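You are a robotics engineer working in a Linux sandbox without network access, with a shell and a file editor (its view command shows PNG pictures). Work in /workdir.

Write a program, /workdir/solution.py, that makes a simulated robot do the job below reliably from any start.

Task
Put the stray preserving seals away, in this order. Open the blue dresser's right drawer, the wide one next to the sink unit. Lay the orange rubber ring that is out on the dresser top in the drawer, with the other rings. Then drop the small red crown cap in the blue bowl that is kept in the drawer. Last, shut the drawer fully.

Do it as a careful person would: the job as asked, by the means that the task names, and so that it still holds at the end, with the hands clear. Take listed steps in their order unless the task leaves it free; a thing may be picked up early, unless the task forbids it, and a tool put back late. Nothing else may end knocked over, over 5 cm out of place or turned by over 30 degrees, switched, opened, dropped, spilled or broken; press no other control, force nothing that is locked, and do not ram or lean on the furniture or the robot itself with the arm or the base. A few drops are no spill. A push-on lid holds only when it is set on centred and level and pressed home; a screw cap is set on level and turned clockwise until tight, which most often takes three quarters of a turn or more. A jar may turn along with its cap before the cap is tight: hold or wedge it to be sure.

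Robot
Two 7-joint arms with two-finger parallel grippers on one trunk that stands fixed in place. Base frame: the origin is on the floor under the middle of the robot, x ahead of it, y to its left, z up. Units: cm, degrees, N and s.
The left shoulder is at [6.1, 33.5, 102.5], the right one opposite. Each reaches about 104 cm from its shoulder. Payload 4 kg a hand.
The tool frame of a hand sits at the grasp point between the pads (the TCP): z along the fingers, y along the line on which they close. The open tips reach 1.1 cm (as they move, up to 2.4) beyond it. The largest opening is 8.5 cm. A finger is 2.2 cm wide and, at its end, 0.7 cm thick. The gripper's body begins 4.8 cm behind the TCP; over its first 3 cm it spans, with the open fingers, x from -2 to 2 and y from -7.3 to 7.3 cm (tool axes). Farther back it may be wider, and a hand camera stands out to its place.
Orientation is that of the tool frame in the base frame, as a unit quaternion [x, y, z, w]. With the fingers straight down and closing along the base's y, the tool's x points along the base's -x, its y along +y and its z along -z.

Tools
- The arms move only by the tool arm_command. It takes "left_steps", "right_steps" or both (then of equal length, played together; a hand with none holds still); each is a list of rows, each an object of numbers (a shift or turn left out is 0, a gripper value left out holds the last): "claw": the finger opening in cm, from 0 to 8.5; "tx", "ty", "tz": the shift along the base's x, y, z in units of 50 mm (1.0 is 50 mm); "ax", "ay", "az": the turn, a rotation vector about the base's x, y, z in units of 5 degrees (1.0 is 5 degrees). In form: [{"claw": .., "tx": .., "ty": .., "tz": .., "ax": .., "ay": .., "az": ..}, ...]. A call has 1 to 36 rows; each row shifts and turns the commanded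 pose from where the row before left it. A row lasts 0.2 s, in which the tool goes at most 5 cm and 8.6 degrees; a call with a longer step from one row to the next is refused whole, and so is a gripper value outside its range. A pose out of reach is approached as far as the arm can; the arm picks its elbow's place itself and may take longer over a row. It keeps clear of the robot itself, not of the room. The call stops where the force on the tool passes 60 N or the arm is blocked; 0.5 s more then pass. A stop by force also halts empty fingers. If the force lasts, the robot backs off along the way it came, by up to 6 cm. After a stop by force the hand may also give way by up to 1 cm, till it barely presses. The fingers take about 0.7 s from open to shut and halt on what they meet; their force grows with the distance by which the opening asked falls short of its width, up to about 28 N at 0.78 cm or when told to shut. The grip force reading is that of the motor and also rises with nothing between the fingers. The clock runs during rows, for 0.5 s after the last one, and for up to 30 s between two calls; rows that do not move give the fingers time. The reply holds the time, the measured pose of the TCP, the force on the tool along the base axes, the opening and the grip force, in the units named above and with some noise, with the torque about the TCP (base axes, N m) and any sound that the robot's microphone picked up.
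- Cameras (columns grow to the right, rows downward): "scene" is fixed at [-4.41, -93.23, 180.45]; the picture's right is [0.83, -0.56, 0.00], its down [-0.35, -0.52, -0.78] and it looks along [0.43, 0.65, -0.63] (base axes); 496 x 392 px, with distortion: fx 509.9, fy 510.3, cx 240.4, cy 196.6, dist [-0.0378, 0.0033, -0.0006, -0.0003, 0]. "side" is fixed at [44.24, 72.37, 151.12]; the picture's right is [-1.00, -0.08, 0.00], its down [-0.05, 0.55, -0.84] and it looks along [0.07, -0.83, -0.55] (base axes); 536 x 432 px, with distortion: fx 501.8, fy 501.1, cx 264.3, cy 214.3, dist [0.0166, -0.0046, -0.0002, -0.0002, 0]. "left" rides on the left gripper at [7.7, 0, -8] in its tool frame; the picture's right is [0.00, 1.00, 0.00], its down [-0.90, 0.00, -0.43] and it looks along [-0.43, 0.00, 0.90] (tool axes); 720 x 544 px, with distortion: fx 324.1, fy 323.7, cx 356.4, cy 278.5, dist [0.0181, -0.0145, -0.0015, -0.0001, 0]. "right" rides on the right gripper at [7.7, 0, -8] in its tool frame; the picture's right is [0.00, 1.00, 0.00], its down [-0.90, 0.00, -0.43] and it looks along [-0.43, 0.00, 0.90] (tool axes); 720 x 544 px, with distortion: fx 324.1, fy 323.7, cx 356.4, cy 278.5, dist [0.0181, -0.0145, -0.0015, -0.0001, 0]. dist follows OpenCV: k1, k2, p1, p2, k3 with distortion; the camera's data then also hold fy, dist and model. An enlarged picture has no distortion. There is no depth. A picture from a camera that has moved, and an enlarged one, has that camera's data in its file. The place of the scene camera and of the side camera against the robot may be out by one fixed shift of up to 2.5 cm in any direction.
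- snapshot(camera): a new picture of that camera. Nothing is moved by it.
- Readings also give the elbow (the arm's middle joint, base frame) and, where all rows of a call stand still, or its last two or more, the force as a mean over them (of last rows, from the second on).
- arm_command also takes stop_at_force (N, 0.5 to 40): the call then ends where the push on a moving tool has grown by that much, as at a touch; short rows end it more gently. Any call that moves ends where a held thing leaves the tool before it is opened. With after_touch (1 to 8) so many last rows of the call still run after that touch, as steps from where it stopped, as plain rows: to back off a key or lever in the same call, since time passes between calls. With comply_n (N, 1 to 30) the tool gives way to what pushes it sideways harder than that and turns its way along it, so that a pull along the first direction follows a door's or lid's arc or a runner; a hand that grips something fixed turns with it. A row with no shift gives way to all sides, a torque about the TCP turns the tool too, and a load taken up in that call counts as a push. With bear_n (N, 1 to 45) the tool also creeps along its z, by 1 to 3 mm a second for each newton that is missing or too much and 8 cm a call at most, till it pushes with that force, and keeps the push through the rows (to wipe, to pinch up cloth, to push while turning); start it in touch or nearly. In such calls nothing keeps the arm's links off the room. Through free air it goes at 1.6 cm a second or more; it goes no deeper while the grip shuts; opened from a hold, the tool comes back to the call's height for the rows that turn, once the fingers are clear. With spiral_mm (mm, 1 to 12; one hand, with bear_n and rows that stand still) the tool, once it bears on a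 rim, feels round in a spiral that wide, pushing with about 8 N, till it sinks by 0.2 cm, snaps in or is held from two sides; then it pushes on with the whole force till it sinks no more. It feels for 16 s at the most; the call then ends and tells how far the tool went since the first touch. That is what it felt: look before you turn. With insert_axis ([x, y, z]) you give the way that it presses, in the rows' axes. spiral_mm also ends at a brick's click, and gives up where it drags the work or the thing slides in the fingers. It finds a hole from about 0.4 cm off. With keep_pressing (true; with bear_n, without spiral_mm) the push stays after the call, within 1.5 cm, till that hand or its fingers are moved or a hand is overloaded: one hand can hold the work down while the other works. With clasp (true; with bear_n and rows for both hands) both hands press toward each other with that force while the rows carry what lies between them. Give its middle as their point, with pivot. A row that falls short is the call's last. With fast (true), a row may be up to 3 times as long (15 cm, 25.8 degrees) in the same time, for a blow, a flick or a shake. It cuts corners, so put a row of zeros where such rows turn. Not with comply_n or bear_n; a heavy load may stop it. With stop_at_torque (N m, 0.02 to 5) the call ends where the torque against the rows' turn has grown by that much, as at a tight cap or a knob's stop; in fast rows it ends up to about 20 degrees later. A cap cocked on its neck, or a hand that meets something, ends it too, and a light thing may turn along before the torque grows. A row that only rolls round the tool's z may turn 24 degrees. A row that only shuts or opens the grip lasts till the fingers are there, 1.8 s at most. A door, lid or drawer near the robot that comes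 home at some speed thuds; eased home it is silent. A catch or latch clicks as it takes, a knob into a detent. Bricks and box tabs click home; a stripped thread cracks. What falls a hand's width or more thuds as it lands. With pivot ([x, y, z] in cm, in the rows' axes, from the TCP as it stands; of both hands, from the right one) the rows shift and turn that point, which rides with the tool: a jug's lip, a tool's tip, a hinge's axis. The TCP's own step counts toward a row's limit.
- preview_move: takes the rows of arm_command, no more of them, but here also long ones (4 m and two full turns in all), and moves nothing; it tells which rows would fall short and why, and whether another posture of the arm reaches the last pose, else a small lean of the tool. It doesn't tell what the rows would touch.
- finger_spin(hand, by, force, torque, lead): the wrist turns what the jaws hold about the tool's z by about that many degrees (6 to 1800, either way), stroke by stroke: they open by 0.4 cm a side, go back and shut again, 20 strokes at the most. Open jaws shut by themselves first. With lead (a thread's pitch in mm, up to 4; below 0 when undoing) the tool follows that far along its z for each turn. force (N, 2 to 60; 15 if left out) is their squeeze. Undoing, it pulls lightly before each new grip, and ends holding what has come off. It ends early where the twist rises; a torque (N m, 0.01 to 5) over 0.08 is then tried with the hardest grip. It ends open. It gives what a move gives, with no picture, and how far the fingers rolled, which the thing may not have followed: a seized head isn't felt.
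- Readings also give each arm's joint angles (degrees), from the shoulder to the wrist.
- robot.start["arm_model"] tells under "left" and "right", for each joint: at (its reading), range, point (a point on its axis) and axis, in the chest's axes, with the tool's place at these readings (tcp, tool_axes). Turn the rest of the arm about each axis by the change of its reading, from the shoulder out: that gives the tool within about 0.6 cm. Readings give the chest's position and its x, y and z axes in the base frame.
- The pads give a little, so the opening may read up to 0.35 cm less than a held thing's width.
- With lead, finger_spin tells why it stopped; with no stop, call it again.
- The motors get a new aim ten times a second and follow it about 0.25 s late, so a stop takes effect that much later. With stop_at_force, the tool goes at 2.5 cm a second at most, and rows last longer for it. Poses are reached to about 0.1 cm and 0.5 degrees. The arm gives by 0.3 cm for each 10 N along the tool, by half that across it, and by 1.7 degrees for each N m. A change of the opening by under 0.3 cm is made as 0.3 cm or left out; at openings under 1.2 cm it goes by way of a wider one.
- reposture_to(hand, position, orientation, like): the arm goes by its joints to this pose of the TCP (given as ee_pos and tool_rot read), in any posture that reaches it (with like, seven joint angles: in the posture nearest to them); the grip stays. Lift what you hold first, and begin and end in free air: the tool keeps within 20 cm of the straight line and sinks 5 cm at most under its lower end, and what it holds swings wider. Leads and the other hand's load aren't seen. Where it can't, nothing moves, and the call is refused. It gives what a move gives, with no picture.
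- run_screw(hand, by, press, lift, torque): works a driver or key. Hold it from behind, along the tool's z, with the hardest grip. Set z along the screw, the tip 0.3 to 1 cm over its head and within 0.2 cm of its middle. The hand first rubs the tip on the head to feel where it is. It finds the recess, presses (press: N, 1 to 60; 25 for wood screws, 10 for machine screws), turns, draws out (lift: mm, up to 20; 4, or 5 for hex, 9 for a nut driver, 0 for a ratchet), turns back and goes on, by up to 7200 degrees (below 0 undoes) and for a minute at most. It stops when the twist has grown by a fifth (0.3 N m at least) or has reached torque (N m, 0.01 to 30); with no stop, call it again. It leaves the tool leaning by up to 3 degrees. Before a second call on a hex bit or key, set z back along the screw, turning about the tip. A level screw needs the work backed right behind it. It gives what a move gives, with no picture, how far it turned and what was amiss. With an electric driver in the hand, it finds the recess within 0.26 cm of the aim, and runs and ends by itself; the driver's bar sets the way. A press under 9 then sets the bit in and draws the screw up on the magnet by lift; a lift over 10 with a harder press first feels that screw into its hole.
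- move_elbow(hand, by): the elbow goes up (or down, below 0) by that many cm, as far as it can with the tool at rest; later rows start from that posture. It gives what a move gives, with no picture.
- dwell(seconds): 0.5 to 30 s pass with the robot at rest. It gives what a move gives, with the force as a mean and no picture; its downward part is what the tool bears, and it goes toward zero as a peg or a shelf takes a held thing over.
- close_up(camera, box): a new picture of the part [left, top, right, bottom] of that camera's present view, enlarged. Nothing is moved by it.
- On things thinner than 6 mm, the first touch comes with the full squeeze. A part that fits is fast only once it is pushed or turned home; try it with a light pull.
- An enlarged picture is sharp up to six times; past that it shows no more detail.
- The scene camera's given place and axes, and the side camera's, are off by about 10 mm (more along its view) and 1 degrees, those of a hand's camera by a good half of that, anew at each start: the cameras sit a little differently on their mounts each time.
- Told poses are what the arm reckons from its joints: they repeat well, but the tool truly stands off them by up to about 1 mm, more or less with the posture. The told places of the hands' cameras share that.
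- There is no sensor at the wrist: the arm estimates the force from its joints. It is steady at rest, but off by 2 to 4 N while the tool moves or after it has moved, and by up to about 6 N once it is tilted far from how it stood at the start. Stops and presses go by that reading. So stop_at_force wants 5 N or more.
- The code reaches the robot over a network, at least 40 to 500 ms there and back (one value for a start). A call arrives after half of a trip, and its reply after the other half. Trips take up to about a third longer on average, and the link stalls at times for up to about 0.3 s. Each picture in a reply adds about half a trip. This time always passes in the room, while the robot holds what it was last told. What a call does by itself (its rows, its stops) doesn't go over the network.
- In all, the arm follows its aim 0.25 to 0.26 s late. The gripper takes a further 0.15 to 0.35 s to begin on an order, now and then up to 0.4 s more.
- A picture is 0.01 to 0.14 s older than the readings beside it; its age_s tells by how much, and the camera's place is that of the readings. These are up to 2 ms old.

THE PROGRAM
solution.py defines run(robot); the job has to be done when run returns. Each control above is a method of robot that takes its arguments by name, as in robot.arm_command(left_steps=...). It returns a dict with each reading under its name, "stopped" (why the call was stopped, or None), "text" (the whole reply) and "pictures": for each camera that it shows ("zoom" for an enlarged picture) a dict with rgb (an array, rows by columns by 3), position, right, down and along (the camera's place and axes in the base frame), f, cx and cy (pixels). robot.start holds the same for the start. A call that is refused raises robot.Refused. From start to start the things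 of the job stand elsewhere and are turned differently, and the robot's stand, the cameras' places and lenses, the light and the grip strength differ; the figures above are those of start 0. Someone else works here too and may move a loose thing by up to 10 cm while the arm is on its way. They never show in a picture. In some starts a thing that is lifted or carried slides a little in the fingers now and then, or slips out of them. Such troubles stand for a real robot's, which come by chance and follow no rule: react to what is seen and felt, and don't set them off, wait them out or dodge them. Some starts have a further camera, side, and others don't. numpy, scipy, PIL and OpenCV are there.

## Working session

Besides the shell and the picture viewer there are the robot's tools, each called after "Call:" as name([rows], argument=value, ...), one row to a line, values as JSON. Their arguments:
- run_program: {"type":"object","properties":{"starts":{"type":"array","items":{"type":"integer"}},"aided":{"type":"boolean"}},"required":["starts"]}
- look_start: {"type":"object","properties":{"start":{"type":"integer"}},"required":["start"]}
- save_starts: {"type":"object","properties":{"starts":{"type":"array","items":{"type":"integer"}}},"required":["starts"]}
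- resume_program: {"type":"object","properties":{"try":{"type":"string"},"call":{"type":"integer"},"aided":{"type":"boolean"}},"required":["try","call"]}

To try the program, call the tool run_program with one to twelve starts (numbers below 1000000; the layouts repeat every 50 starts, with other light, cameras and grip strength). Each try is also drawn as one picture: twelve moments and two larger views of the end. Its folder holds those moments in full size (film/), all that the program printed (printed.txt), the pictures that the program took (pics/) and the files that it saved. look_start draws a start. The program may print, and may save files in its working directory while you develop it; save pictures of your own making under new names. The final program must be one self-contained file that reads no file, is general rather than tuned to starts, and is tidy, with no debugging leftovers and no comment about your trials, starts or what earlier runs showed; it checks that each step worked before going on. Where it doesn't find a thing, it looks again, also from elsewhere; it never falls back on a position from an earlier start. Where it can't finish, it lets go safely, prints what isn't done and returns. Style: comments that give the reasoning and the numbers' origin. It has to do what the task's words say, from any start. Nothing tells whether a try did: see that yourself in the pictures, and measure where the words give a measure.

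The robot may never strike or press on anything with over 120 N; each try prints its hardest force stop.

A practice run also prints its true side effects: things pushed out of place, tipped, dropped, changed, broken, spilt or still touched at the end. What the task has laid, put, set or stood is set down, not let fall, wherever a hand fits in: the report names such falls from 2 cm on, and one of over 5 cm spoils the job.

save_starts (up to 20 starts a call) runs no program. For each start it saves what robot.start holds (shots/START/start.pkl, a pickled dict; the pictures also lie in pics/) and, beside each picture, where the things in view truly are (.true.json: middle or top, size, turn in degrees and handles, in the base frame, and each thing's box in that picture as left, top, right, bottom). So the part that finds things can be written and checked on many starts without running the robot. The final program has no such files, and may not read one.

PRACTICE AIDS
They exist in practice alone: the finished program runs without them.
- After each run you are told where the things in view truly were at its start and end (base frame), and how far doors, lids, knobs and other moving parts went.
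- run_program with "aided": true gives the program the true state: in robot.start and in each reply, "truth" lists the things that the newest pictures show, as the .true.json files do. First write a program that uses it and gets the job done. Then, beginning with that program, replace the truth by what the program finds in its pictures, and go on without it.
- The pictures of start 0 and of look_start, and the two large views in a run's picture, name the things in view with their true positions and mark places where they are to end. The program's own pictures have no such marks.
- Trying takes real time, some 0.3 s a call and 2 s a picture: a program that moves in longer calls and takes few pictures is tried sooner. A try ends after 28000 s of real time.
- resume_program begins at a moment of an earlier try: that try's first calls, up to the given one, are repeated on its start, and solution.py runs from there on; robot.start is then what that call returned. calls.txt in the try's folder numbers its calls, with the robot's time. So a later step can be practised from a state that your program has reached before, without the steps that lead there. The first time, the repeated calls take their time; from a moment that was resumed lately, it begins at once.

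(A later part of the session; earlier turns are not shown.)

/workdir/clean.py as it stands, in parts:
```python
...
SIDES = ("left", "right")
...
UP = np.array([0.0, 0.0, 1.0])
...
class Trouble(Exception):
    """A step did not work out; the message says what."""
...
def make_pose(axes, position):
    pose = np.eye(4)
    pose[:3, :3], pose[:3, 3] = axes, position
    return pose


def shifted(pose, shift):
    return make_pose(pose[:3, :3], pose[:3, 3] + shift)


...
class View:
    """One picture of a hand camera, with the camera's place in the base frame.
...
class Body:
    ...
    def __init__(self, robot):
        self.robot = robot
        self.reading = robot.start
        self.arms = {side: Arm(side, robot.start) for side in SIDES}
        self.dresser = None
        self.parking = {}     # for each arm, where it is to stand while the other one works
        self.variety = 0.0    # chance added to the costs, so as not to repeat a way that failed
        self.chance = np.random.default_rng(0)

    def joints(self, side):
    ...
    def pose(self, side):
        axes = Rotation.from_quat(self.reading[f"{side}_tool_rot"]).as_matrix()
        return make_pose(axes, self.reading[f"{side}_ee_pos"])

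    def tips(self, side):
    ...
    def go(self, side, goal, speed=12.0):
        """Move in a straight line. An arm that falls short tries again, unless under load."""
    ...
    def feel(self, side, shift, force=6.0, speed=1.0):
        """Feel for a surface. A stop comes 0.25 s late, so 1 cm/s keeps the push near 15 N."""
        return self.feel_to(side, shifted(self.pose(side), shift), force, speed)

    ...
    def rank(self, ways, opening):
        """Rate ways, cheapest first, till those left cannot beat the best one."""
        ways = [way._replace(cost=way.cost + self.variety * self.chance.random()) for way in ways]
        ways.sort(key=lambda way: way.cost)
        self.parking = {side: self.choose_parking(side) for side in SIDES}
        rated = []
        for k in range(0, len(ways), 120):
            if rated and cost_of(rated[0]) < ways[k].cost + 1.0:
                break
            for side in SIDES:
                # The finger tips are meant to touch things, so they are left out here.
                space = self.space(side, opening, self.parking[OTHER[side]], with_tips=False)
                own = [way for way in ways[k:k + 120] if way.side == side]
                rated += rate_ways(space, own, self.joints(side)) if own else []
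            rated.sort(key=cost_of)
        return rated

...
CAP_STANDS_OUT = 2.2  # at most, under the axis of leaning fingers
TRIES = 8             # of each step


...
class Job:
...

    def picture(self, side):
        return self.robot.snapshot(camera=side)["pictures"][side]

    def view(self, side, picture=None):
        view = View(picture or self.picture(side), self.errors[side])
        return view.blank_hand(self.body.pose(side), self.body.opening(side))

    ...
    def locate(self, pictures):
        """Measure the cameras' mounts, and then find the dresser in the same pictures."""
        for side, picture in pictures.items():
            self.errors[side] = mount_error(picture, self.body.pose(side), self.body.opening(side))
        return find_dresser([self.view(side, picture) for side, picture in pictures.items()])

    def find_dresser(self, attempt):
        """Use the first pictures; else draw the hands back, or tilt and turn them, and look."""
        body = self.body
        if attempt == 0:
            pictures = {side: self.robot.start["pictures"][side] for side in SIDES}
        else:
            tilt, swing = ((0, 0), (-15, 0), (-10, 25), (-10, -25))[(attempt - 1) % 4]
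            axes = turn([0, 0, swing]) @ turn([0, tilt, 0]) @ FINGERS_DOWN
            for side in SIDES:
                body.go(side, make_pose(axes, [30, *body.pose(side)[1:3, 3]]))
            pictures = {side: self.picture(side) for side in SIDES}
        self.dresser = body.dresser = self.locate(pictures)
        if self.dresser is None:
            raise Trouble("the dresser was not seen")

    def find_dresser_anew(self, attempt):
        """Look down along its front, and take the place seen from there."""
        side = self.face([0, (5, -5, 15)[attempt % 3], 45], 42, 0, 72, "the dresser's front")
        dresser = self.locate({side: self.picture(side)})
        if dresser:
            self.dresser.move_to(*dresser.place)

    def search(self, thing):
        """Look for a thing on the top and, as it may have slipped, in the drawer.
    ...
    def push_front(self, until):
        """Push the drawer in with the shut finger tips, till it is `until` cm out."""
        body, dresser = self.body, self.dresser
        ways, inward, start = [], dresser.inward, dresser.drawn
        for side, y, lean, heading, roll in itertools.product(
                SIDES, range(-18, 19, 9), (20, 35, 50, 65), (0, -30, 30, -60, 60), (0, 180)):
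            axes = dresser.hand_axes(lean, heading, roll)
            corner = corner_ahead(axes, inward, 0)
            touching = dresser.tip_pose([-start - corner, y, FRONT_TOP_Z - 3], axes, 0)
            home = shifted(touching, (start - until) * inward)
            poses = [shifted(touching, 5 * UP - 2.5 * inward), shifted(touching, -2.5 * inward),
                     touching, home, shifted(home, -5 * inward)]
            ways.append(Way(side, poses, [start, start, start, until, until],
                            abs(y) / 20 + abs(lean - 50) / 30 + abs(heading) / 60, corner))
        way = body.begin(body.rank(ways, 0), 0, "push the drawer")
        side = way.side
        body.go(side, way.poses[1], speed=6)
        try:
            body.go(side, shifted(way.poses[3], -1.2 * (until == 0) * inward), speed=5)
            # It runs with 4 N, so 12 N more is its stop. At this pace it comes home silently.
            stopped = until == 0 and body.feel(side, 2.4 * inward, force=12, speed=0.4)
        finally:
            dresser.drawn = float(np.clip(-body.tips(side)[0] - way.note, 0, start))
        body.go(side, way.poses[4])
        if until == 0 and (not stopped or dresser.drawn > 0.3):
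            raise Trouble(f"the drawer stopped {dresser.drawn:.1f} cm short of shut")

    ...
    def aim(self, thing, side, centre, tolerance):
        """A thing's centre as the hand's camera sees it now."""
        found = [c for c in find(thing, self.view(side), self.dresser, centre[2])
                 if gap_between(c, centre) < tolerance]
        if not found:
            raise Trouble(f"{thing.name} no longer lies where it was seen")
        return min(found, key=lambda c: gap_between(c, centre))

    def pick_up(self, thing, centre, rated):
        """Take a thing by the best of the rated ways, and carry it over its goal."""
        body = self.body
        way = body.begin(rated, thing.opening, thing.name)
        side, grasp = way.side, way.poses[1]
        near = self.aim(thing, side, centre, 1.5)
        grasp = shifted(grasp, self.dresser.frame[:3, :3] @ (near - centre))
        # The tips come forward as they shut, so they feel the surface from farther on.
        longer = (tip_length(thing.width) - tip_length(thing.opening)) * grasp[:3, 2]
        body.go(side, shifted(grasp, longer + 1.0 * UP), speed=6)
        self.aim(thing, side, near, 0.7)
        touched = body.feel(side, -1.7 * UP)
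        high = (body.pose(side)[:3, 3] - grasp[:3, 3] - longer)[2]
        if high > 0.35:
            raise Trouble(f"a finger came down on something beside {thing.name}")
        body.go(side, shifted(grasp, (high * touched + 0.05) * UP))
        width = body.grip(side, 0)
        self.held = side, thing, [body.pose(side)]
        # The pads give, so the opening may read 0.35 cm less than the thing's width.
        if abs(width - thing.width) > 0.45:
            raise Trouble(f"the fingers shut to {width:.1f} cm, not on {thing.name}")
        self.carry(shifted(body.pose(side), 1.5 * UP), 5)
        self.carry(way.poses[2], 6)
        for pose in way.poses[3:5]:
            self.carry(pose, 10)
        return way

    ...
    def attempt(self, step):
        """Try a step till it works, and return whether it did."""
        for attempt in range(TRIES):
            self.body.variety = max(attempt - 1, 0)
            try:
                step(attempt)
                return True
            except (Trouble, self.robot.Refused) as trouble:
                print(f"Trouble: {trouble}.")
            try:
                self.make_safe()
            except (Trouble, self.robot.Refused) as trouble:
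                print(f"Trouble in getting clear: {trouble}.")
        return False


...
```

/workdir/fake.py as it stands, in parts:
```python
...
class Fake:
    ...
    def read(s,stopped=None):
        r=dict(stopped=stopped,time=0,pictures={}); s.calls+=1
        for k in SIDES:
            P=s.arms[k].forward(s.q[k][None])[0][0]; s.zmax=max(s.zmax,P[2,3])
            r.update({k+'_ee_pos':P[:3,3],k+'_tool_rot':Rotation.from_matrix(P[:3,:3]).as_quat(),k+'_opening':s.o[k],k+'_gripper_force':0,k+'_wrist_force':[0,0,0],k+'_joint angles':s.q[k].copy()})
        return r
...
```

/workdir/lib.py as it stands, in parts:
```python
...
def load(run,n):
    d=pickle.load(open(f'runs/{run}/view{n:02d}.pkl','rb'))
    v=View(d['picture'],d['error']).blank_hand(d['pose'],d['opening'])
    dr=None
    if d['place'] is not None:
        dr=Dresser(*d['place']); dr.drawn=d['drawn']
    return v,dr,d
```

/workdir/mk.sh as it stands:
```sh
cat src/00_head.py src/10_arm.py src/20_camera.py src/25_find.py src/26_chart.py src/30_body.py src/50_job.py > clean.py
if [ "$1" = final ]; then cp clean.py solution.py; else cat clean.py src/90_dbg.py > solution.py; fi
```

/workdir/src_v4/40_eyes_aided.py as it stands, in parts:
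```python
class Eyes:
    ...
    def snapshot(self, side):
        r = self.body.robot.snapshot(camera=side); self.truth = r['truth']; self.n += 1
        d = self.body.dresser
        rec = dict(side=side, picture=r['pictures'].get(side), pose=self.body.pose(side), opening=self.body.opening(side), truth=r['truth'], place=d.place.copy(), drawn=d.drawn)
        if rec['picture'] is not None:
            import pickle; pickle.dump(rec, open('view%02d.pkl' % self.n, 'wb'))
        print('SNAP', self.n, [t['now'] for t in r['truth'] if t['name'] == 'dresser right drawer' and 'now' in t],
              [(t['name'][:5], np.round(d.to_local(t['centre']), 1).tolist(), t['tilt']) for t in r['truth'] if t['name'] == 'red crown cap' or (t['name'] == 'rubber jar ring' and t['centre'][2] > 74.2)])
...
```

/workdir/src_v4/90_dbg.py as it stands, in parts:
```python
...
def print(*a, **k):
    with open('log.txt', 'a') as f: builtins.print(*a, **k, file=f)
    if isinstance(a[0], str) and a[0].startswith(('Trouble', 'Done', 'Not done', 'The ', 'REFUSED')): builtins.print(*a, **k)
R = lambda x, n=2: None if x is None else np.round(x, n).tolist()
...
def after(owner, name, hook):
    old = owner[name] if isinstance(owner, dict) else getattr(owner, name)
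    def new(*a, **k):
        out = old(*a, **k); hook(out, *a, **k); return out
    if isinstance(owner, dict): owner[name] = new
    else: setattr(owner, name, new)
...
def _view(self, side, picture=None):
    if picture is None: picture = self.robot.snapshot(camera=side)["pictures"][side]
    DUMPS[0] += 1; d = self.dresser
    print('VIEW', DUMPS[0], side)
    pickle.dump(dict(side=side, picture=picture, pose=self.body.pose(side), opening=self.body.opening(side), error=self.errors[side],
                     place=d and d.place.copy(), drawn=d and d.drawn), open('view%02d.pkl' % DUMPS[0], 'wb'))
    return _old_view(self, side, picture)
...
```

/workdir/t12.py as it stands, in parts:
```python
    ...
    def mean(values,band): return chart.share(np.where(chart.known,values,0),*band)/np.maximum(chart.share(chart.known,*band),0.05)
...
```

Call:
run_program(starts=[3042], aided=false)

```text
start 3042: the program ran to its end; ended at 368 s after 167 calls; force stops 0; side effects: none; picture: runs/030_start3042/film.png
truly, at the start (base frame, cm): dresser right drawer middle [71.0, -27.3, 75.0], slid to 0.0 (shut 0.0, open 32.2); rubber jar ring middle [65.2, -19.5, 89.3], turned 44.0 degrees; red crown cap middle [82.1, -1.1, 89.3], turned 55.0 degrees; glass cleaner trigger middle [53.4, -59.6, 101.6], turned to -0.0 degrees (shut 0.0, open 22.0)
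truly, at the end (base frame, cm): dresser right drawer middle [49.1, -5.4, 75.0], slid to 31.01 (shut 0.0, open 32.2); rubber jar ring middle [49.3, -15.8, 73.9], turned 37.0 degrees; dresser right drawer top [53.9, -10.2, 73.6], turned -135.0 degrees; red crown cap middle [78.3, -4.9, 89.3], turned 52.0 degrees; descaler spray middle [103.0, -3.1, 100.0], turned 135.0 degrees; rubber jar ring middle [71.3, -1.6, 73.9], turned 0.0 degrees; rubber jar ring middle [69.1, -13.3, 73.9], turned 72.0 degrees; rubber jar ring middle [62.0, -1.0, 73.9], turned 146.0 degrees; sponge middle [103.0, 13.0, 90.6]; rubber jar ring middle [58.4, -11.1, 73.9], turned 83.0 degrees; rubber jar ring middle [51.5, -0.9, 73.9], turned -87.0 degrees; dresser left drawer middle [109.7, 11.4, 75.0], slid to 0.0 (shut 0.0, open 32.2); jar spring clip middle [43.0, -10.2, 74.0], turned 123.0 degrees
truly, parts that move: dresser right drawer slides from 0 (shut) to 322 (open) mm: 0 at the start, 0 to 310.1 on the way, 310.1 at the end; glass cleaner trigger turns from 0 (shut) to 22 (open) degrees: -0 at the start, -0 to -0 on the way, -0 at the end; dresser right door turns from 0 (shut) to 95 (open) degrees: 0 at the start, 0 to 0 on the way, -0 at the end; dresser upper right door turns from 0 (shut) to 95 (open) degrees: 0 at the start, 0 to 0 on the way, 0 at the end; sink drawer slides from 0 (shut) to 334 (open) mm: 0 at the start, 0 to 0 on the way, 0 at the end; descaler spray trigger turns from 0 (shut) to 22 (open) degrees: -0 at the start, -0 to -0 on the way, -0 at the end; dresser left drawer slides from 0 (shut) to 322 (open) mm: 0 at the start, 0 to 0 on the way, 0 at the end
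Trouble: the cap no longer lies where it was seen.
Trouble: a finger came down on something beside the cap.
Trouble: a finger came down on something beside the cap.
Trouble: a finger came down on something beside the cap.
Trouble: a finger came down on something beside the cap.
Trouble: a finger came down on something beside the cap.
Trouble: a finger came down on something beside the cap.
Trouble: a finger came down on something beside the cap.
Not done: drop the cap in the bowl, shut the drawer.
```

```bash
cd /workdir && awk '/FOUND the ring/{f=1} f' runs/030_start3042/log.txt | grep -vE "hop err|VIEW" | cut -c1-260 | head -70
```

```text
FOUND the ring [5.37, 1.84, 89.0] view 4
  t98 r tip [-20.56, 5.0, 107.35] F [0.8, -1.1, 1.7] o 3.2 0.1 q [71, 44, 7, 63, -129, -98, 66] links 7.4   
  t102 r tip [3.64, 5.95, 94.0] F [2.0, -2.1, 1.6] o 3.2 0.1 q [30, 42, -3, 69, -146, -66, 90] links 19.9   
PLAN the ring right 2.84 best 2.84 (30, 0) (30, 0) [-9.0, -3.0, 88.0] [30, 42, -3, 69, -146, -66, 90] l2:1+0 r2:60+0
AIM [5.6, 1.72, 89.0] view 5
  t105 r tip [6.4, 5.75, 90.45] F [1.1, 1.2, 2.2] o 3.2 0.1 q [28, 45, -1, 70, -146, -61, 90] links 17.8   
AIM [5.52, 1.72, 89.0] view 6
  t108 r tip [6.41, 5.79, 89.9] F [2.1, 1.5, 1.8] o 3.2 0.0 q [28, 45, -1, 71, -145, -60, 89] links 18.1 {'stop_at_force': 6.0} stopped in row 7 (right hand): the force on the tool changed by as much as was asked; the commanded pose now lies on the row's line,
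FEEL True [6.41, 5.79, 89.9]
  t110 r tip [6.29, 5.82, 90.02] F [0.9, 0.5, 0.7] o 3.2 0.0 q [28, 45, -2, 70, -145, -61, 91] links 17.8   
  t111 r tip [6.33, 5.82, 89.95] F [0.8, 0.4, 1.1] o 0.64 27.5 q [28, 45, -2, 70, -145, -61, 91] links 17.8   
GRIP 0.64
  t112 r tip [6.34, 5.78, 91.45] F [0.9, -0.5, 1.0] o 0.64 28.5 q [27, 44, -2, 69, -146, -63, 92] links 17.6   
  t114 r tip [3.66, 5.93, 93.9] F [1.3, -0.1, 1.9] o 0.64 27.8 q [30, 42, -3, 68, -146, -67, 90] links 20.1   
  t116 r tip [6.17, -2.59, 92.06] F [0.2, -0.5, 3.1] o 0.64 27.7 q [25, 34, -1, 88, -143, -53, 87] links 16.5   
  t119 r tip [-7.75, -2.6, 91.9] F [1.6, -0.6, 1.5] o 0.64 27.8 q [41, 31, -2, 94, -143, -60, 72] links 12.9   
  t123 r tip [-7.16, -2.73, 75.58] F [0.3, -0.4, 2.2] o 0.64 27.9 q [43, 47, 3, 101, -133, -40, 55] links 17.4   
  t126 r tip [-7.12, -2.73, 74.42] F [0.1, 0.4, 2.5] o 0.64 27.9 q [44, 48, 4, 101, -134, -38, 55] links 16.4 {'stop_at_force': 6.0} stopped in row 10 (right hand): the force on the tool changed by as much as was asked; the commanded pose now lies on the row's
FEEL True [-7.12, -2.73, 74.42]
  t127 r tip [-7.12, -2.74, 74.53] F [0.6, -0.3, 1.2] o 0.64 27.5 q [44, 48, 4, 101, -134, -38, 55] links 16.5   
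  t128 r tip [-7.11, -2.73, 74.52] F [0.6, -0.3, 1.4] o 2.0 0.0 q [44, 48, 4, 101, -134, -38, 55] links 16.5   
  t130 r tip [-7.2, -2.7, 76.47] F [2.5, -0.4, 2.9] o 2.0 0.1 q [43, 46, 3, 101, -134, -41, 57] links 17.5   
  t132 r tip [-7.67, -2.59, 86.25] F [1.7, -0.9, -0.1] o 2.0 0.0 q [41, 36, -1, 98, -140, -53, 66] links 14.5   
AIM [-8.43, -6.83, 73.6] view 8
  t136 r tip [-8.31, -2.59, 87.35] F [1.9, -0.8, -0.1] o 8.51 0.0 q [41, 36, -1, 98, -140, -53, 66] links 14.5   
  t141 r tip [-21.63, 4.98, 107.95] F [1.1, -2.8, 1.8] o 8.51 0.0 q [70, 44, 6, 63, -129, -98, 66] links 7.5   
PLAN look at the dresser top right 0.96 best 0.96 (60, 0) (60, 0) [-23.0, 5.0, 108.0] [70, 44, 6, 63, -129, -98, 66] l2:1+0 r2:66+0
FOUND the cap [4.21, 26.85, 89.0] view 9
  t159 l tip [-85.38, 25.87, 111.98] F [-1.4, 0.0, 0.6] o 5.24 0.1 q [24, -14, 76, 91, 13, 92, 112] links 10.0   
  t167 l tip [2.31, 26.78, 94.13] F [-2.6, 1.1, -0.7] o 5.24 0.1 q [26, 58, 29, 39, -43, 64, 41] links 17.7   
PLAN the cap left 5.8 best 5.8 (30, 0) (58, -15) [-0.0, -17.0, 79.0] [26, 58, 29, 39, -43, 64, 41] r3:109+45 l2:137+0
Trouble: the cap no longer lies where it was seen.
  t186 r tip [-21.7, 4.99, 108.04] F [0.5, -2.6, 1.8] o 8.51 0.0 q [71, 44, 7, 63, -129, -98, 66] links 7.2   
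PLAN look at the dresser top right 1.34 best 1.34 (60, 0) (60, 0) [-23.0, 5.0, 108.0] [71, 44, 7, 63, -129, -98, 66] l2:114+0 r3:109+30
FOUND the cap [4.22, 21.42, 89.0] view 11
  t192 r tip [-20.87, 5.0, 107.55] F [0.6, -2.7, 1.8] o 5.24 0.2 q [71, 44, 7, 63, -129, -98, 66] links 7.2   
  t198 r tip [2.41, 21.02, 94.02] F [1.3, -2.1, 2.0] o 5.24 0.0 q [32, 61, -10, 31, -144, -77, 110] links 17.6   
PLAN the cap right 4.95 best 4.95 (30, 15) (58, -15) [-0.0, -17.0, 79.0] [32, 61, -10, 31, -144, -77, 110] l2:0+0 r2:75+0
AIM [4.44, 21.3, 89.0] view 12
  t201 r tip [5.14, 21.46, 90.65] F [1.0, -0.9, 0.9] o 5.24 0.0 q [29, 64, -10, 31, -143, -74, 111] links 15.6   
AIM [4.51, 21.3, 89.0] view 13
  t204 r tip [5.21, 21.48, 89.98] F [0.6, -0.5, 2.8] o 5.24 0.1 q [30, 63, -8, 33, -145, -72, 110] links 15.9 {'stop_at_force': 6.0} stopped in row 8 (right hand): the force on the tool changed by as much as was asked; the commanded pose now lies on the row's 
FEEL True [5.21, 21.48, 89.98]
Trouble: a finger came down on something beside the cap.
  t206 r tip [5.12, 21.44, 96.87] F [-0.1, 0.6, 1.5] o 5.24 0.0 q [30, 64, -10, 19, -144, -83, 117] links 14.7   
  t209 r tip [4.67, 21.31, 97.73] F [0.9, 0.1, 1.9] o 8.51 0.0 q [30, 64, -10, 17, -144, -85, 118] links 14.6   
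  t215 r tip [-21.66, 5.03, 107.96] F [0.4, -0.1, 2.2] o 8.51 0.0 q [70, 44, 7, 62, -129, -98, 66] links 7.4   
PLAN look at the dresser top right 1.49 best 1.49 (60, 0) (60, 0) [-23.0, 5.0, 108.0] [70, 44, 7, 62, -129, -98, 66] l2:0+-0 r2:85+-0
FOUND the cap [4.21, 21.45, 89.0] view 14
  t220 r tip [-20.81, 5.03, 107.47] F [0.4, -0.0, 2.2] o 5.24 0.1 q [71, 44, 7, 63, -129, -98, 66] links 7.3   
  t224 r tip [1.66, 20.81, 93.91] F [0.8, -0.9, 3.1] o 5.24 0.0 q [36, 56, -7, 46, -133, -68, 97] links 22.3   
PLAN the cap right 5.07 best 5.07 (40, 15) (58, -15) [-0.0, -17.0, 79.0] [36, 56, -7, 46, -133, -68, 97] l2:0+-0 r2:60+0
AIM [4.4, 21.3, 89.0] view 15
  t227 r tip [5.14, 21.49, 90.55] F [0.6, 0.2, 1.5] o 5.24 0.0 q [33, 60, -7, 44, -132, -65, 98] links 21.4   
AIM [4.42, 21.32, 89.0] view 16
  t230 r tip [5.13, 21.43, 90.15] F [-0.8, -0.8, 2.9] o 5.24 0.0 q [33, 60, -7, 45, -132, -65, 97] links 21.6 {'stop_at_force': 6.0} stopped in row 8 (right hand): the force on the tool changed by as much as was asked; the commanded pose now lies on the row's 
FEEL True [5.13, 21.43, 90.15]
Trouble: a finger came down on something beside the cap.
  t233 r tip [5.1, 21.43, 97.12] F [0.2, 0.2, 2.7] o 5.24 0.1 q [33, 58, -10, 37, -133, -72, 104] links 19.7   
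  t235 r tip [4.51, 21.26, 97.84] F [0.2, -0.8, 2.6] o 8.51 0.1 q [32, 58, -10, 37, -133, -73, 104] links 19.5   
  t241 r tip [-21.08, 5.01, 101.38] F [0.8, -1.4, 1.7] o 8.51 0.1 q [70, 51, 3, 68, -123, -97, 55] links 9.5   
PLAN look at the dresser top right 2.06 best 2.06 (68, 0) (68, 0) [-22.0, 5.0, 102.0] [70, 51, 3, 68, -123, -97, 55] l2:0+0 r2:76+0
FOUND the cap [4.1, 21.41, 89.0] view 17
  t247 r tip [-20.21, 4.99, 101.03] F [0.8, -1.3, 1.7] o 5.24 0.1 q [70, 51, 3, 68, -123, -97, 55] links 9.5   
  t253 r tip [2.29, 20.9, 94.14] F [2.4, 0.6, 2.1] o 5.24 0.0 q [30, 61, -17, 31, -136, -79, 108] links 17.7   
PLAN the cap right 5.36 best 5.36 (30, 15) (58, -15) [-0.0, -17.0, 79.0] [30, 61, -17, 31, -136, -79, 108] l2:0+0 r2:83+0
AIM [4.47, 21.3, 89.0] view 18
  t256 r tip [5.25, 21.43, 90.49] F [0.6, -0.2, 1.7] o 5.24 0.0 q [28, 65, -18, 30, -136, -76, 109] links 15.6   
AIM [4.47, 21.3, 89.0] view 19
  t259 r tip [5.2, 21.51, 89.97] F [1.3, -1.4, 2.8] o 5.24 0.1 q [27, 64, -18, 32, -135, -74, 108] links 16.0 {'stop_at_force': 6.0} stopped in row 8 (right hand): the force on the tool changed by as much as was asked; the commanded pose now lies on the row's 
```

```bash
cd /workdir && cat > t29.py <<'E'
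# touch heights over all logged runs: tip z at FEEL following the second AIM, against lean
import re,glob,numpy as np,collections
rows=[]
for f in sorted(glob.glob('runs/0[12]*_*/log.txt')+glob.glob('runs/03*_*/log.txt')):
    if int(f[5:8])<21: continue
    L=open(f).read().splitlines(); plan=None; aims=0; last=None
    for i,l in enumerate(L):
        m=re.match(r'PLAN the (ring|cap) (\w+) \S+ best \S+ \((\d+), (-?\d+)\)',l)
        if m: plan=m.groups(); aims=0
        if l.startswith('AIM'): aims+=1; z=float(re.findall(r'-?[\d.]+',l)[2])
        if l.startswith('FEEL') and plan and aims==2:
            t=[float(x) for x in re.findall(r'-?[\d.]+',l)]
            lean=int(plan[2]); exp=z+1.1*np.sin(np.radians(lean))
            F=re.search(r'F \[([^\]]*)\]',L[i-1]).group(1); row=re.search(r'row (\d+)',L[i-1])
            q=re.search(r'q \[([^\]]*)\]',L[i-1]).group(1)
            rows.append((f[5:-8],plan[0],plan[1][0],lean,plan[3],'True' in l,round(t[2]-exp,2),F,row and row.group(1),q))
            plan=None
for r in sorted(rows,key=lambda r:r[6])[:6]+sorted(rows,key=lambda r:r[6])[-25:]: print(r)
h=np.array([r[6] for r in rows]); print(len(h),np.percentile(h,[0,5,25,50,75,95,100]))
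for th in ('ring','cap'):
  for s in 'lr':
    for lean in sorted(set(r[3] for r in rows)):
        x=[r[6] for r in rows if r[1]==th and r[2]==s and r[3]==lean]
        if x: print(th,s,lean,len(x),np.round([min(x),np.mean(x),max(x)],2))
E
python t29.py
```

```text
('023_start2098', 'cap', 'l', 30, '0', True, np.float64(-0.06), '1.1, -0.7, 1.4', '9', '-36, 36, -21, 94, 47, 32, -60')
('025_start2127', 'cap', 'r', 57, '0', True, np.float64(-0.06), '1.7, 1.6, 1.5', '9', '25, 73, -40, 41, 99, 49, -82')
('022_start147', 'cap', 'l', 20, '0', True, np.float64(-0.05), '-1.9, -0.6, 1.9', '9', '50, 76, -24, 32, 43, 67, -70')
('023_start2098', 'ring', 'l', 30, '45', True, np.float64(-0.05), '1.8, -0.1, 0.8', '9', '-15, 32, 11, 97, 32, 43, -89')
('024_start2201', 'cap', 'l', 40, '0', True, np.float64(-0.05), '0.1, 1.6, -2.0', '9', '104, -52, 113, 105, 101, 49, -85')
('021_start42', 'cap', 'l', 40, '0', True, np.float64(-0.04), '-1.1, -0.8, 1.7', '9', '-4, 82, -95, 52, 89, 59, -5')
('025_start2116', 'ring', 'l', 20, '15', True, np.float64(0.06), '-0.4, 4.7, 1.2', '8', '1, 46, -56, 88, 61, 65, -87')
('025_start2123', 'ring', 'l', 10, '0', True, np.float64(0.06), '0.6, -0.1, 1.9', '9', '8, 51, -49, 70, 46, 70, -58')
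('025_start2123', 'cap', 'l', 50, '0', True, np.float64(0.06), '-0.6, 0.2, 1.7', '9', '14, 51, -26, 79, 93, 36, -97')
('021_start2051', 'cap', 'l', 50, '0', True, np.float64(0.07), '0.4, -1.3, 1.0', '8', '-46, 36, -18, 113, -42, -25, 39')
('022_start145', 'cap', 'l', 40, '0', True, np.float64(0.07), '-1.4, -1.5, 2.3', '9', '7, 56, -35, 64, 68, 42, -62')
('025_start2116', 'ring', 'l', 50, '0', True, np.float64(0.07), '-1.2, 2.6, 2.2', '9', '-17, 55, -50, 89, 111, 39, -91')
('021_start2051', 'cap', 'l', 50, '0', True, np.float64(0.08), '-1.6, 0.7, 2.2', '9', '-46, 35, -18, 114, -42, -26, 38')
('022_start145', 'ring', 'l', 20, '0', True, np.float64(0.08), '-0.6, -0.9, 1.6', '8', '30, 39, 45, 90, -40, 45, 28')
('022_start145', 'cap', 'l', 30, '-30', True, np.float64(0.08), '-0.9, 0.6, 2.1', '8', '33, 59, -34, 90, 88, 36, -91')
('023_start2101', 'cap', 'l', 10, '0', True, np.float64(0.08), '-1.6, 0.4, 3.7', '8', '-43, 48, -60, 86, -127, -68, 109')
('025_start2116', 'cap', 'l', 40, '0', True, np.float64(0.08), '-0.8, 2.1, 0.9', '9', '7, 49, -40, 83, 81, 45, -84')
('024_start2298', 'ring', 'l', 30, '30', True, np.float64(0.09), '-0.3, 0.4, 1.4', '8', '-18, 28, 9, 104, 34, 33, -76')
('025_start2127', 'ring', 'l', 40, '-15', True, np.float64(0.09), '1.0, -0.8, 2.1', '9', '40, 70, 69, 49, -77, 51, 26')
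('025_start2143', 'ring', 'l', 10, '0', True, np.float64(0.09), '-1.3, 0.8, 1.0', '8', '16, 38, 0, 77, 10, 60, -65')
('025_start2143', 'ring', 'l', 50, '0', True, np.float64(0.1), '-1.8, 0.6, 2.4', '8', '24, 44, 26, 93, 57, 25, -104')
('025_start2110', 'cap', 'r', 20, '0', True, np.float64(0.13), '0.9, -0.3, -0.7', '9', '0, 64, -66, 55, 70, 74, -51')
('025_start2110', 'ring', 'r', 20, '15', True, np.float64(0.15), '-0.0, -1.1, -0.1', '9', '0, 55, -41, 58, 41, 59, -22')
('030_start3042', 'ring', 'r', 30, '0', True, np.float64(0.35), '2.1, 1.5, 1.8', '7', '28, 45, -1, 71, -145, -60, 89')
('030_start3042', 'cap', 'r', 57, '0', True, np.float64(0.38), '0.5, -1.5, 2.7', '8', '42, 74, 3, 28, -124, -80, 82')
('030_start3042', 'cap', 'r', 30, '15', True, np.float64(0.42), '1.3, -1.4, 2.8', '8', '27, 64, -18, 32, -135, -74, 108')
('030_start3042', 'cap', 'r', 40, '15', True, np.float64(0.42), '0.1, -1.6, 3.0', '7', '29, 61, -20, 45, -120, -68, 94')
('030_start3042', 'cap', 'r', 30, '15', True, np.float64(0.43), '0.6, -0.5, 2.8', '8', '30, 63, -8, 33, -145, -72, 110')
('030_start3042', 'cap', 'r', 40, '15', True, np.float64(0.44), '-0.8, -0.8, 2.9', '8', '33, 60, -7, 45, -132, -65, 97')
('030_start3042', 'cap', 'r', 30, '15', True, np.float64(0.45), '0.8, -2.8, 3.9', '8', '28, 65, -16, 31, -136, -74, 109')
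('030_start3042', 'cap', 'r', 30, '30', True, np.float64(0.46), '0.5, -0.6, 0.7', '7', '21, 59, -27, 46, -130, -63, 116')
103 [-0.06  -0.04  -0.01   0.02   0.06   0.416  0.46 ]
ring l 10 6 [-0.01  0.03  0.09]
ring l 20 19 [-0.03  0.02  0.08]
ring l 30 4 [-0.05  0.02  0.09]
ring l 40 6 [-0.04  0.01  0.09]
ring l 50 5 [-0.03  0.04  0.1 ]
ring r 20 3 [-0.03  0.04  0.15]
ring r 30 1 [0.35 0.35 0.35]
cap l 0 11 [-0.04  0.01  0.06]
cap l 10 2 [0.02 0.05 0.08]
cap l 20 5 [-0.05  0.01  0.06]
cap l 30 9 [-0.06  0.01  0.08]
cap l 40 12 [-0.05  0.    0.08]
cap l 50 7 [0.01 0.05 0.08]
cap l 57 1 [-0.02 -0.02 -0.02]
cap r 0 1 [0.02 0.02 0.02]
cap r 20 1 [0.13 0.13 0.13]
cap r 30 4 [0.42 0.44 0.46]
cap r 40 4 [0.01 0.22 0.44]
cap r 57 2 [-0.06  0.16  0.38]
```

```bash
cd /workdir && head -30 runs/030_start3042/log.txt | grep -vE "hop err" | cut -c1-230; cat >> t29.py <<'E'
print()
for r in rows:
    q=[int(x) for x in r[9].split(',')]
    if q[5]<0 or r[0].endswith('42') or r[0].endswith('92'): print(r[0],r[1],r[2],r[3],r[6],r[9])
E
python t29.py | awk '/^$/{f=1} f'; ls -d runs/*start*42 runs/*start*92
```

```text
VIEW 1 left
VIEW 2 right
DRESSER [60.52, -16.84, -44.89] {'left': [-0.14, 0.53, -0.16, 0.0, 0.48, 0.16], 'right': [-0.55, 0.18, -0.19, -0.18, 0.04, -0.23]}
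HOPERR 11.83 [22.0, -1.0, 43.0, 85.0, 11.0, 90.0, 122.0] [10.0, -0.0, 32.0, 85.0, 11.0, 90.0, 122.0]
  t16 r tip [-9.05, -25.84, 115.62] F [0.2, 0.4, 0.7] o 3.2 0.1 q [93, -12, 69, 85, 11, 99, 158] links 6.1   
  t27 r tip [-11.4, 0.03, 71.76] F [-0.2, -2.3, 2.6] o 3.2 0.0 q [78, 94, 25, 69, 49, 80, 118] links 5.7   
PLAN the drawer's rail right 2.13 best 2.13 (90, 0) (90, 0) [-14.0, -0.0, 72.0] [78, 94, 25, 69, 49, 80, 118] l2:110+0 r3:130+62
  t33 r tip [-1.51, -0.07, 71.84] F [-0.3, -2.5, 1.5] o 3.2 0.0 q [70, 94, 29, 74, 55, 71, 114] links 10.9 {'stop_at_force': 12}  
FEEL False [-1.51, -0.07, 71.84]
  t35 r tip [-0.44, -0.11, 71.78] F [-0.9, -4.2, 1.8] o 3.2 0.1 q [70, 94, 29, 75, 56, 70, 114] links 11.3 {'stop_at_force': 6.0} stopped in row 9 (right hand): the force on the tool changed by as much as was asked; the commanded 
FEEL True [-0.44, -0.11, 71.78]
  t36 r tip [-0.33, -0.06, 71.78] F [1.0, -3.7, 1.4] o 3.2 0.1 q [70, 94, 29, 74, 56, 70, 114] links 11.2   
  t38 r tip [-0.24, -0.07, 71.98] F [-0.2, -3.2, 4.2] o 1.2 29.0 q [70, 94, 29, 74, 56, 71, 114] links 11.1   
GRIP 1.2
  t41 r tip [-8.63, -0.06, 71.99] F [3.3, -4.7, 4.3] o 1.2 29.1 q [76, 94, 25, 70, 51, 80, 117] links 7.4   
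  t42 r tip [-8.9, -0.04, 71.81] F [-0.3, -3.7, 2.1] o 3.15 0.1 q [76, 94, 25, 70, 51, 80, 117] links 7.1   
  t44 r tip [-10.86, -0.0, 71.81] F [-1.6, -2.2, 1.7] o 3.15 0.1 q [77, 93, 24, 69, 51, 81, 117] links 5.8   
RAIL [60.21, -16.53, -44.89]
  t47 r tip [-10.85, 0.01, 71.81] F [-1.6, -2.3, 1.6] o 0.0 23.6 q [77, 94, 24, 69, 51, 81, 117] links 5.8   

021_start2051 cap l 50 0.07 -46, 36, -18, 113, -42, -25, 39
021_start2051 cap l 50 0.08 -46, 35, -18, 114, -42, -26, 38
021_start2051 cap l 20 0.04 -41, 45, -55, 89, -119, -60, 103
021_start42 ring r 20 0.0 -137, -42, -135, 83, -16, 52, -46
021_start42 cap l 40 -0.04 -4, 82, -95, 52, 89, 59, -5
022_start144 ring l 20 -0.03 -14, 62, -69, 67, -109, -71, 131
022_start144 cap l 40 -0.04 11, 70, -52, 38, -102, -57, 129
022_start144 cap l 40 -0.03 11, 66, -45, 45, -107, -52, 125
022_start144 cap l 20 -0.02 36, 65, -40, 69, -115, -53, 102
022_start149 ring l 10 0.01 3, 64, -67, 52, -117, -83, 130
022_start149 cap l 40 0.02 14, 58, -50, 70, -97, -49, 110
023_start2098 cap l 0 -0.04 -43, 53, -63, 76, -133, -78, 116
023_start2101 cap l 10 0.08 -43, 48, -60, 86, -127, -68, 109
023_start2148 cap l 0 -0.03 -44, 53, -63, 76, -133, -78, 116
023_start2148 cap l 10 0.02 -43, 49, -60, 84, -127, -69, 110
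023_start2148 cap l 0 0.0 -43, 53, -62, 76, -134, -78, 117
024_start2151 cap l 50 0.01 -46, 35, -18, 113, -43, -25, 40
024_start2198 cap l 0 0.05 -43, 53, -63, 76, -134, -78, 116
024_start2201 cap l 0 0.03 -43, 53, -63, 76, -133, -78, 116
024_start2248 cap l 0 0.0 -45, 58, -72, 76, -126, -83, 112
024_start2298 cap l 0 0.06 -43, 53, -63, 76, -133, -78, 116
025_start2136 ring l 50 0.02 3, 72, -48, 40, -96, -42, 128
025_start2136 ring l 20 0.02 -3, 67, -63, 42, -110, -78, 131
025_start2136 cap l 40 0.03 13, 62, -52, 62, -98, -50, 118
030_start3042 ring r 30 0.35 28, 45, -1, 71, -145, -60, 89
030_start3042 cap r 30 0.43 30, 63, -8, 33, -145, -72, 110
030_start3042 cap r 40 0.44 33, 60, -7, 45, -132, -65, 97
030_start3042 cap r 30 0.42 27, 64, -18, 32, -135, -74, 108
030_start3042 cap r 57 0.38 42, 74, 3, 28, -124, -80, 82
030_start3042 cap r 30 0.45 28, 65, -16, 31, -136, -74, 109
030_start3042 cap r 30 0.46 21, 59, -27, 46, -130, -63, 116
030_start3042 cap r 40 0.42 29, 61, -20, 45, -120, -68, 94
runs/010_start42
runs/013_start42
runs/021_start42
runs/029_start3042
runs/030_start3042ls: cannot access 'runs/*start*92': No such file or directory
```

Call:
save_starts(starts=[3042])

```text
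shots/3042: start.pkl, pics/000_scene.true.json, pics/000_right.true.json, pics/000_left.true.json, pics/000_side.true.json
```

```bash
cd /workdir && cat > t30.py <<'E'
import re,glob,numpy as np
out=[]
for f in sorted(glob.glob('runs/0*_*/log.txt')):
    L=open(f).read().splitlines()
    for i,l in enumerate(L):
        if l.startswith('GRIP') and i>3 and 'tip' in L[i-1] and 'tip' in L[i-2]:
            a,b=[[float(x) for x in re.search(r'tip \[([^\]]*)\]',L[k]).group(1).split(',')] for k in (i-2,i-1)]
            F=[float(x) for x in re.search(r'F \[([^\]]*)\]',L[i-1]).group(1).split(',')]
            if a[2]<73 and abs(a[2]-71.8)<0.15: out.append((round(b[2]-a[2],2),round(b[2],2),f[5:-8],L[i-1].split()[1],F[2]))
out.sort(); print(len(out)); print(out[:6]); print(out[-10:])
print(np.percentile([o[1] for o in out],[0,5,25,50,75,95,100]))
rows=[]
for f in sorted(glob.glob('runs/0*_*/log.txt')):
    L=open(f).read().splitlines(); plan=None; aims=0
    for i,l in enumerate(L):
        m=re.match(r'PLAN the (ring|cap) (\w+) \S+ best \S+ \((\d+), (-?\d+)\)',l)
        if m: plan=m.groups(); aims=0
        if l.startswith('AIM'): aims+=1
        if l.startswith('FEEL') and plan:
            t=[float(x) for x in re.findall(r'-?[\d.]+',l)]
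            if t[2]>85: rows.append((round(t[2]-89-1.1*np.sin(np.radians(int(plan[2]))),2),f[5:-8],plan[1]))
            plan=None
rows.sort(); print(len(rows), len(set(r[1] for r in rows))); print(rows[:8]); print([r for r in rows if '3042' not in r[1]][-14:])
for s in ('left','right'): print(s,np.percentile([r[0] for r in rows if r[2]==s and '3042' not in r[1]],[0,5,25,50,75,95,100]), len([r for r in rows if r[2]==s]))
E
python t30.py | sed 's/np.float64//g'; python - <<'E'
import pickle,numpy as np
for n in (3042,42):
    s=pickle.load(open(f'/workdir/shots/{n}/start.pkl','rb'))
    print(n,s['chest position'],s['chest axes'],s['right_ee_pos'],s['right_joint angles'],s['left_ee_pos'])
E
```

```text
74
[(-0.15, 71.7, '015_start122', 'r', 3.6), (-0.14, 71.59, '013_start16', 'r', -0.1), (-0.14, 71.73, '013_start42', 'r', -0.6), (-0.14, 71.74, '024_start2198', 'l', 0.2), (-0.14, 71.77, '025_start2251', 'l', -1.7), (-0.13, 71.69, '015_start121', 'r', -0.5)]
[(0.05, 71.77, '022_start187', 'l', -2.2), (0.05, 71.79, '024_start2348', 'l', -1.4), (0.05, 71.82, '013_start23', 'r', -0.8), (0.05, 71.84, '014_start111', 'l', 0.8), (0.07, 71.84, '013_start13', 'r', 1.1), (0.08, 71.8, '015_start118', 'r', -1.7), (0.09, 71.84, '014_start108', 'r', 3.3), (0.13, 71.78, '015_start127', 'l', 2.5), (0.16, 71.88, '014_start114', 'r', 4.0), (0.2, 71.98, '030_start3042', 'r', 4.2)]
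[71.59   71.6965 71.76   71.785  71.81   71.86   71.98  ]
209 75
[((-0.15), '014_start117', 'right'), ((-0.12), '014_start117', 'right'), ((-0.1), '013_start42', 'left'), ((-0.1), '014_start110', 'left'), ((-0.09), '016_start133', 'left'), ((-0.08), '014_start112', 'right'), ((-0.07), '014_start105', 'left'), ((-0.06), '013_start23', 'left')]
[((0.08), '025_start2116', 'left'), ((0.09), '013_start13', 'right'), ((0.09), '015_start100', 'right'), ((0.09), '016_start140', 'left'), ((0.09), '024_start2298', 'left'), ((0.09), '025_start2127', 'left'), ((0.09), '025_start2143', 'left'), ((0.1), '013_start51', 'left'), ((0.1), '025_start2143', 'left'), ((0.11), '016_start140', 'left'), ((0.12), '016_start140', 'left'), ((0.13), '014_start111', 'left'), ((0.13), '025_start2110', 'right'), ((0.15), '025_start2110', 'right')]
left [-0.1    -0.05   -0.02    0.01    0.0475  0.0875  0.13  ] 166
right [-0.15  -0.092 -0.01   0.01   0.035  0.102  0.15 ] 43
3042 [0.01, -0.0, 102.48] [[1.0, 0.0, 0.0], [0.0, 1.0, 0.0], [0.0, 0.0, 1.0]] [35.87, -28.77, 117.94] [92.8, -12.0, 69.3, 84.9, 11.2, 99.1, 158.1] [45.4, 7.11, 107.57]
42 [0.01, 0.01, 102.48] [[1.0, 0.0, 0.0], [0.0, 1.0, 0.0], [0.0, 0.0, 1.0]] [44.81, -30.72, 111.67] [-47.0, 32.3, -88.4, 80.6, 32.5, 97.0, 143.5] [44.6, 11.17, 108.18]
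```

```bash
cd /workdir && python - <<'E'
def sub(path, old, new):
    s=open(path).read(); assert s.count(old)==1,(path,old,s.count(old)); open(path,'w').write(s.replace(old,new))
B='src/30_body.py'; J='src/50_job.py'
sub(B,'''        self.variety = 0.0    # chance added to the costs, so as not to repeat a way that failed
        self.chance = np.random.default_rng(0)
''','''        self.variety = 0.0    # chance added to the costs, so as not to repeat a way that failed,
        self.shunned = None   # and the hand that is dearer by as much again
        self.chance = np.random.default_rng(0)
        # How much too high each arm tells its hand to be, as last felt on a known surface.
        self.height_error = dict.fromkeys(SIDES, 0.0)
''')
sub(B,'''        return make_pose(axes, self.reading[f"{side}_ee_pos"])
''','''        return make_pose(axes, self.reading[f"{side}_ee_pos"] - self.height_error[side] * UP)

    def picture(self, side):
        picture = self.robot.snapshot(camera=side)["pictures"][side]
        return {**picture, "position": picture["position"] - self.height_error[side] * UP}
''')
sub(B,'''        ways = [way._replace(cost=way.cost + self.variety * self.chance.random()) for way in ways]
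        ways.sort(key=lambda way: way.cost)
''','''        extra = self.chance.random(len(ways)) + [way.side == self.shunned for way in ways]
        ways = [way._replace(cost=way.cost + self.variety * more) for way, more in zip(ways, extra)]
        ways.sort(key=lambda way: way.cost)
''')
sub(J,'''TRIES = 8             # of each step
''','''POSE_ERROR = 0.8      # allowed for, as an arm only reckons its hand's place from its joints
TRIES = 8             # of each step
''')
sub(J,'''    def picture(self, side):
        return self.robot.snapshot(camera=side)["pictures"][side]

    def view(self, side, picture=None):
        view = View(picture or self.picture(side), self.errors[side])
''','''    def view(self, side, picture=None):
        view = View(picture or self.body.picture(side), self.errors[side])
''')
sub(J,'pictures = {side: self.picture(side) for side in SIDES}','pictures = {side: body.picture(side) for side in SIDES}')
sub(J,'self.locate({side: self.picture(side)})','self.locate({side: self.body.picture(side)})')
sub(J,'''        if until == 0 and (not stopped or dresser.drawn > 0.3):
''','''        # If a second push gets no farther, what is left is the arm's own error.
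        allowed = POSE_ERROR if dresser.drawn > start - 0.2 else 0.3
        if until == 0 and (not stopped or dresser.drawn > allowed):
''')
sub(J,'''        near = self.aim(thing, side, centre, 1.5)
''','''        near = self.aim(thing, side, centre, 2.0)
''')
sub(J,'''        body.go(side, shifted(grasp, longer + 1.0 * UP), speed=6)
        self.aim(thing, side, near, 0.7)
        touched = body.feel(side, -1.7 * UP)
        high = (body.pose(side)[:3, 3] - grasp[:3, 3] - longer)[2]
        if high > 0.35:
            raise Trouble(f"a finger came down on something beside {thing.name}")
        body.go(side, shifted(grasp, (high * touched + 0.05) * UP))
''','''        above = (POSE_ERROR + 0.3) * UP
        body.go(side, shifted(grasp, longer + above), speed=6)
        self.aim(thing, side, near, 0.7)
        if body.feel(side, -2 * above):
            error = body.height_error[side] + (body.pose(side)[:3, 3] - grasp[:3, 3] - longer)[2]
            if error > POSE_ERROR:
                raise Trouble(f"a finger came down on something beside {thing.name}")
            body.height_error[side] = error
        body.go(side, shifted(grasp, 0.05 * UP))
''')
sub(J,'''            self.body.variety = max(attempt - 1, 0)
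''','''            self.body.variety, self.body.shunned = max(attempt - 1, 0), SIDES[attempt % 2]
''')
sub('src/90_dbg.py','picture = self.robot.snapshot(camera=side)["pictures"][side]','picture = self.body.picture(side)')
open('src/90_dbg.py','a').write("after(Job, 'pick_up', lambda o, j, *a: print('HEIGHT', {k: R(v) for k, v in j.body.height_error.items()}))\n")
E
sh mk.sh && awk 'length>100' clean.py; grep -n "self.picture\|touched" clean.py; timeout 500 python fake.py q 42 5 2>&1 | tail -8
```

```text
938:        """Move in a straight line, but only till something is touched; returns whether it was."""
1268:        touched = body.feel_to(side, near, force=12, speed=2) or body.feel(side, 3 * inward)
1271:        if not touched or abs(off) > 1:
42 22s z124 r2.6 r4.1*47 r1.8 r0.7 r3.0 r0.6 l5.8*52 r1.8*36 r0.1 r1.0 []
5 19s z123 r3.6 l4.4 l1.7 l0.3 l2.6 l0.4 l3.6 l1.2 l0.1 l0.4 []
```

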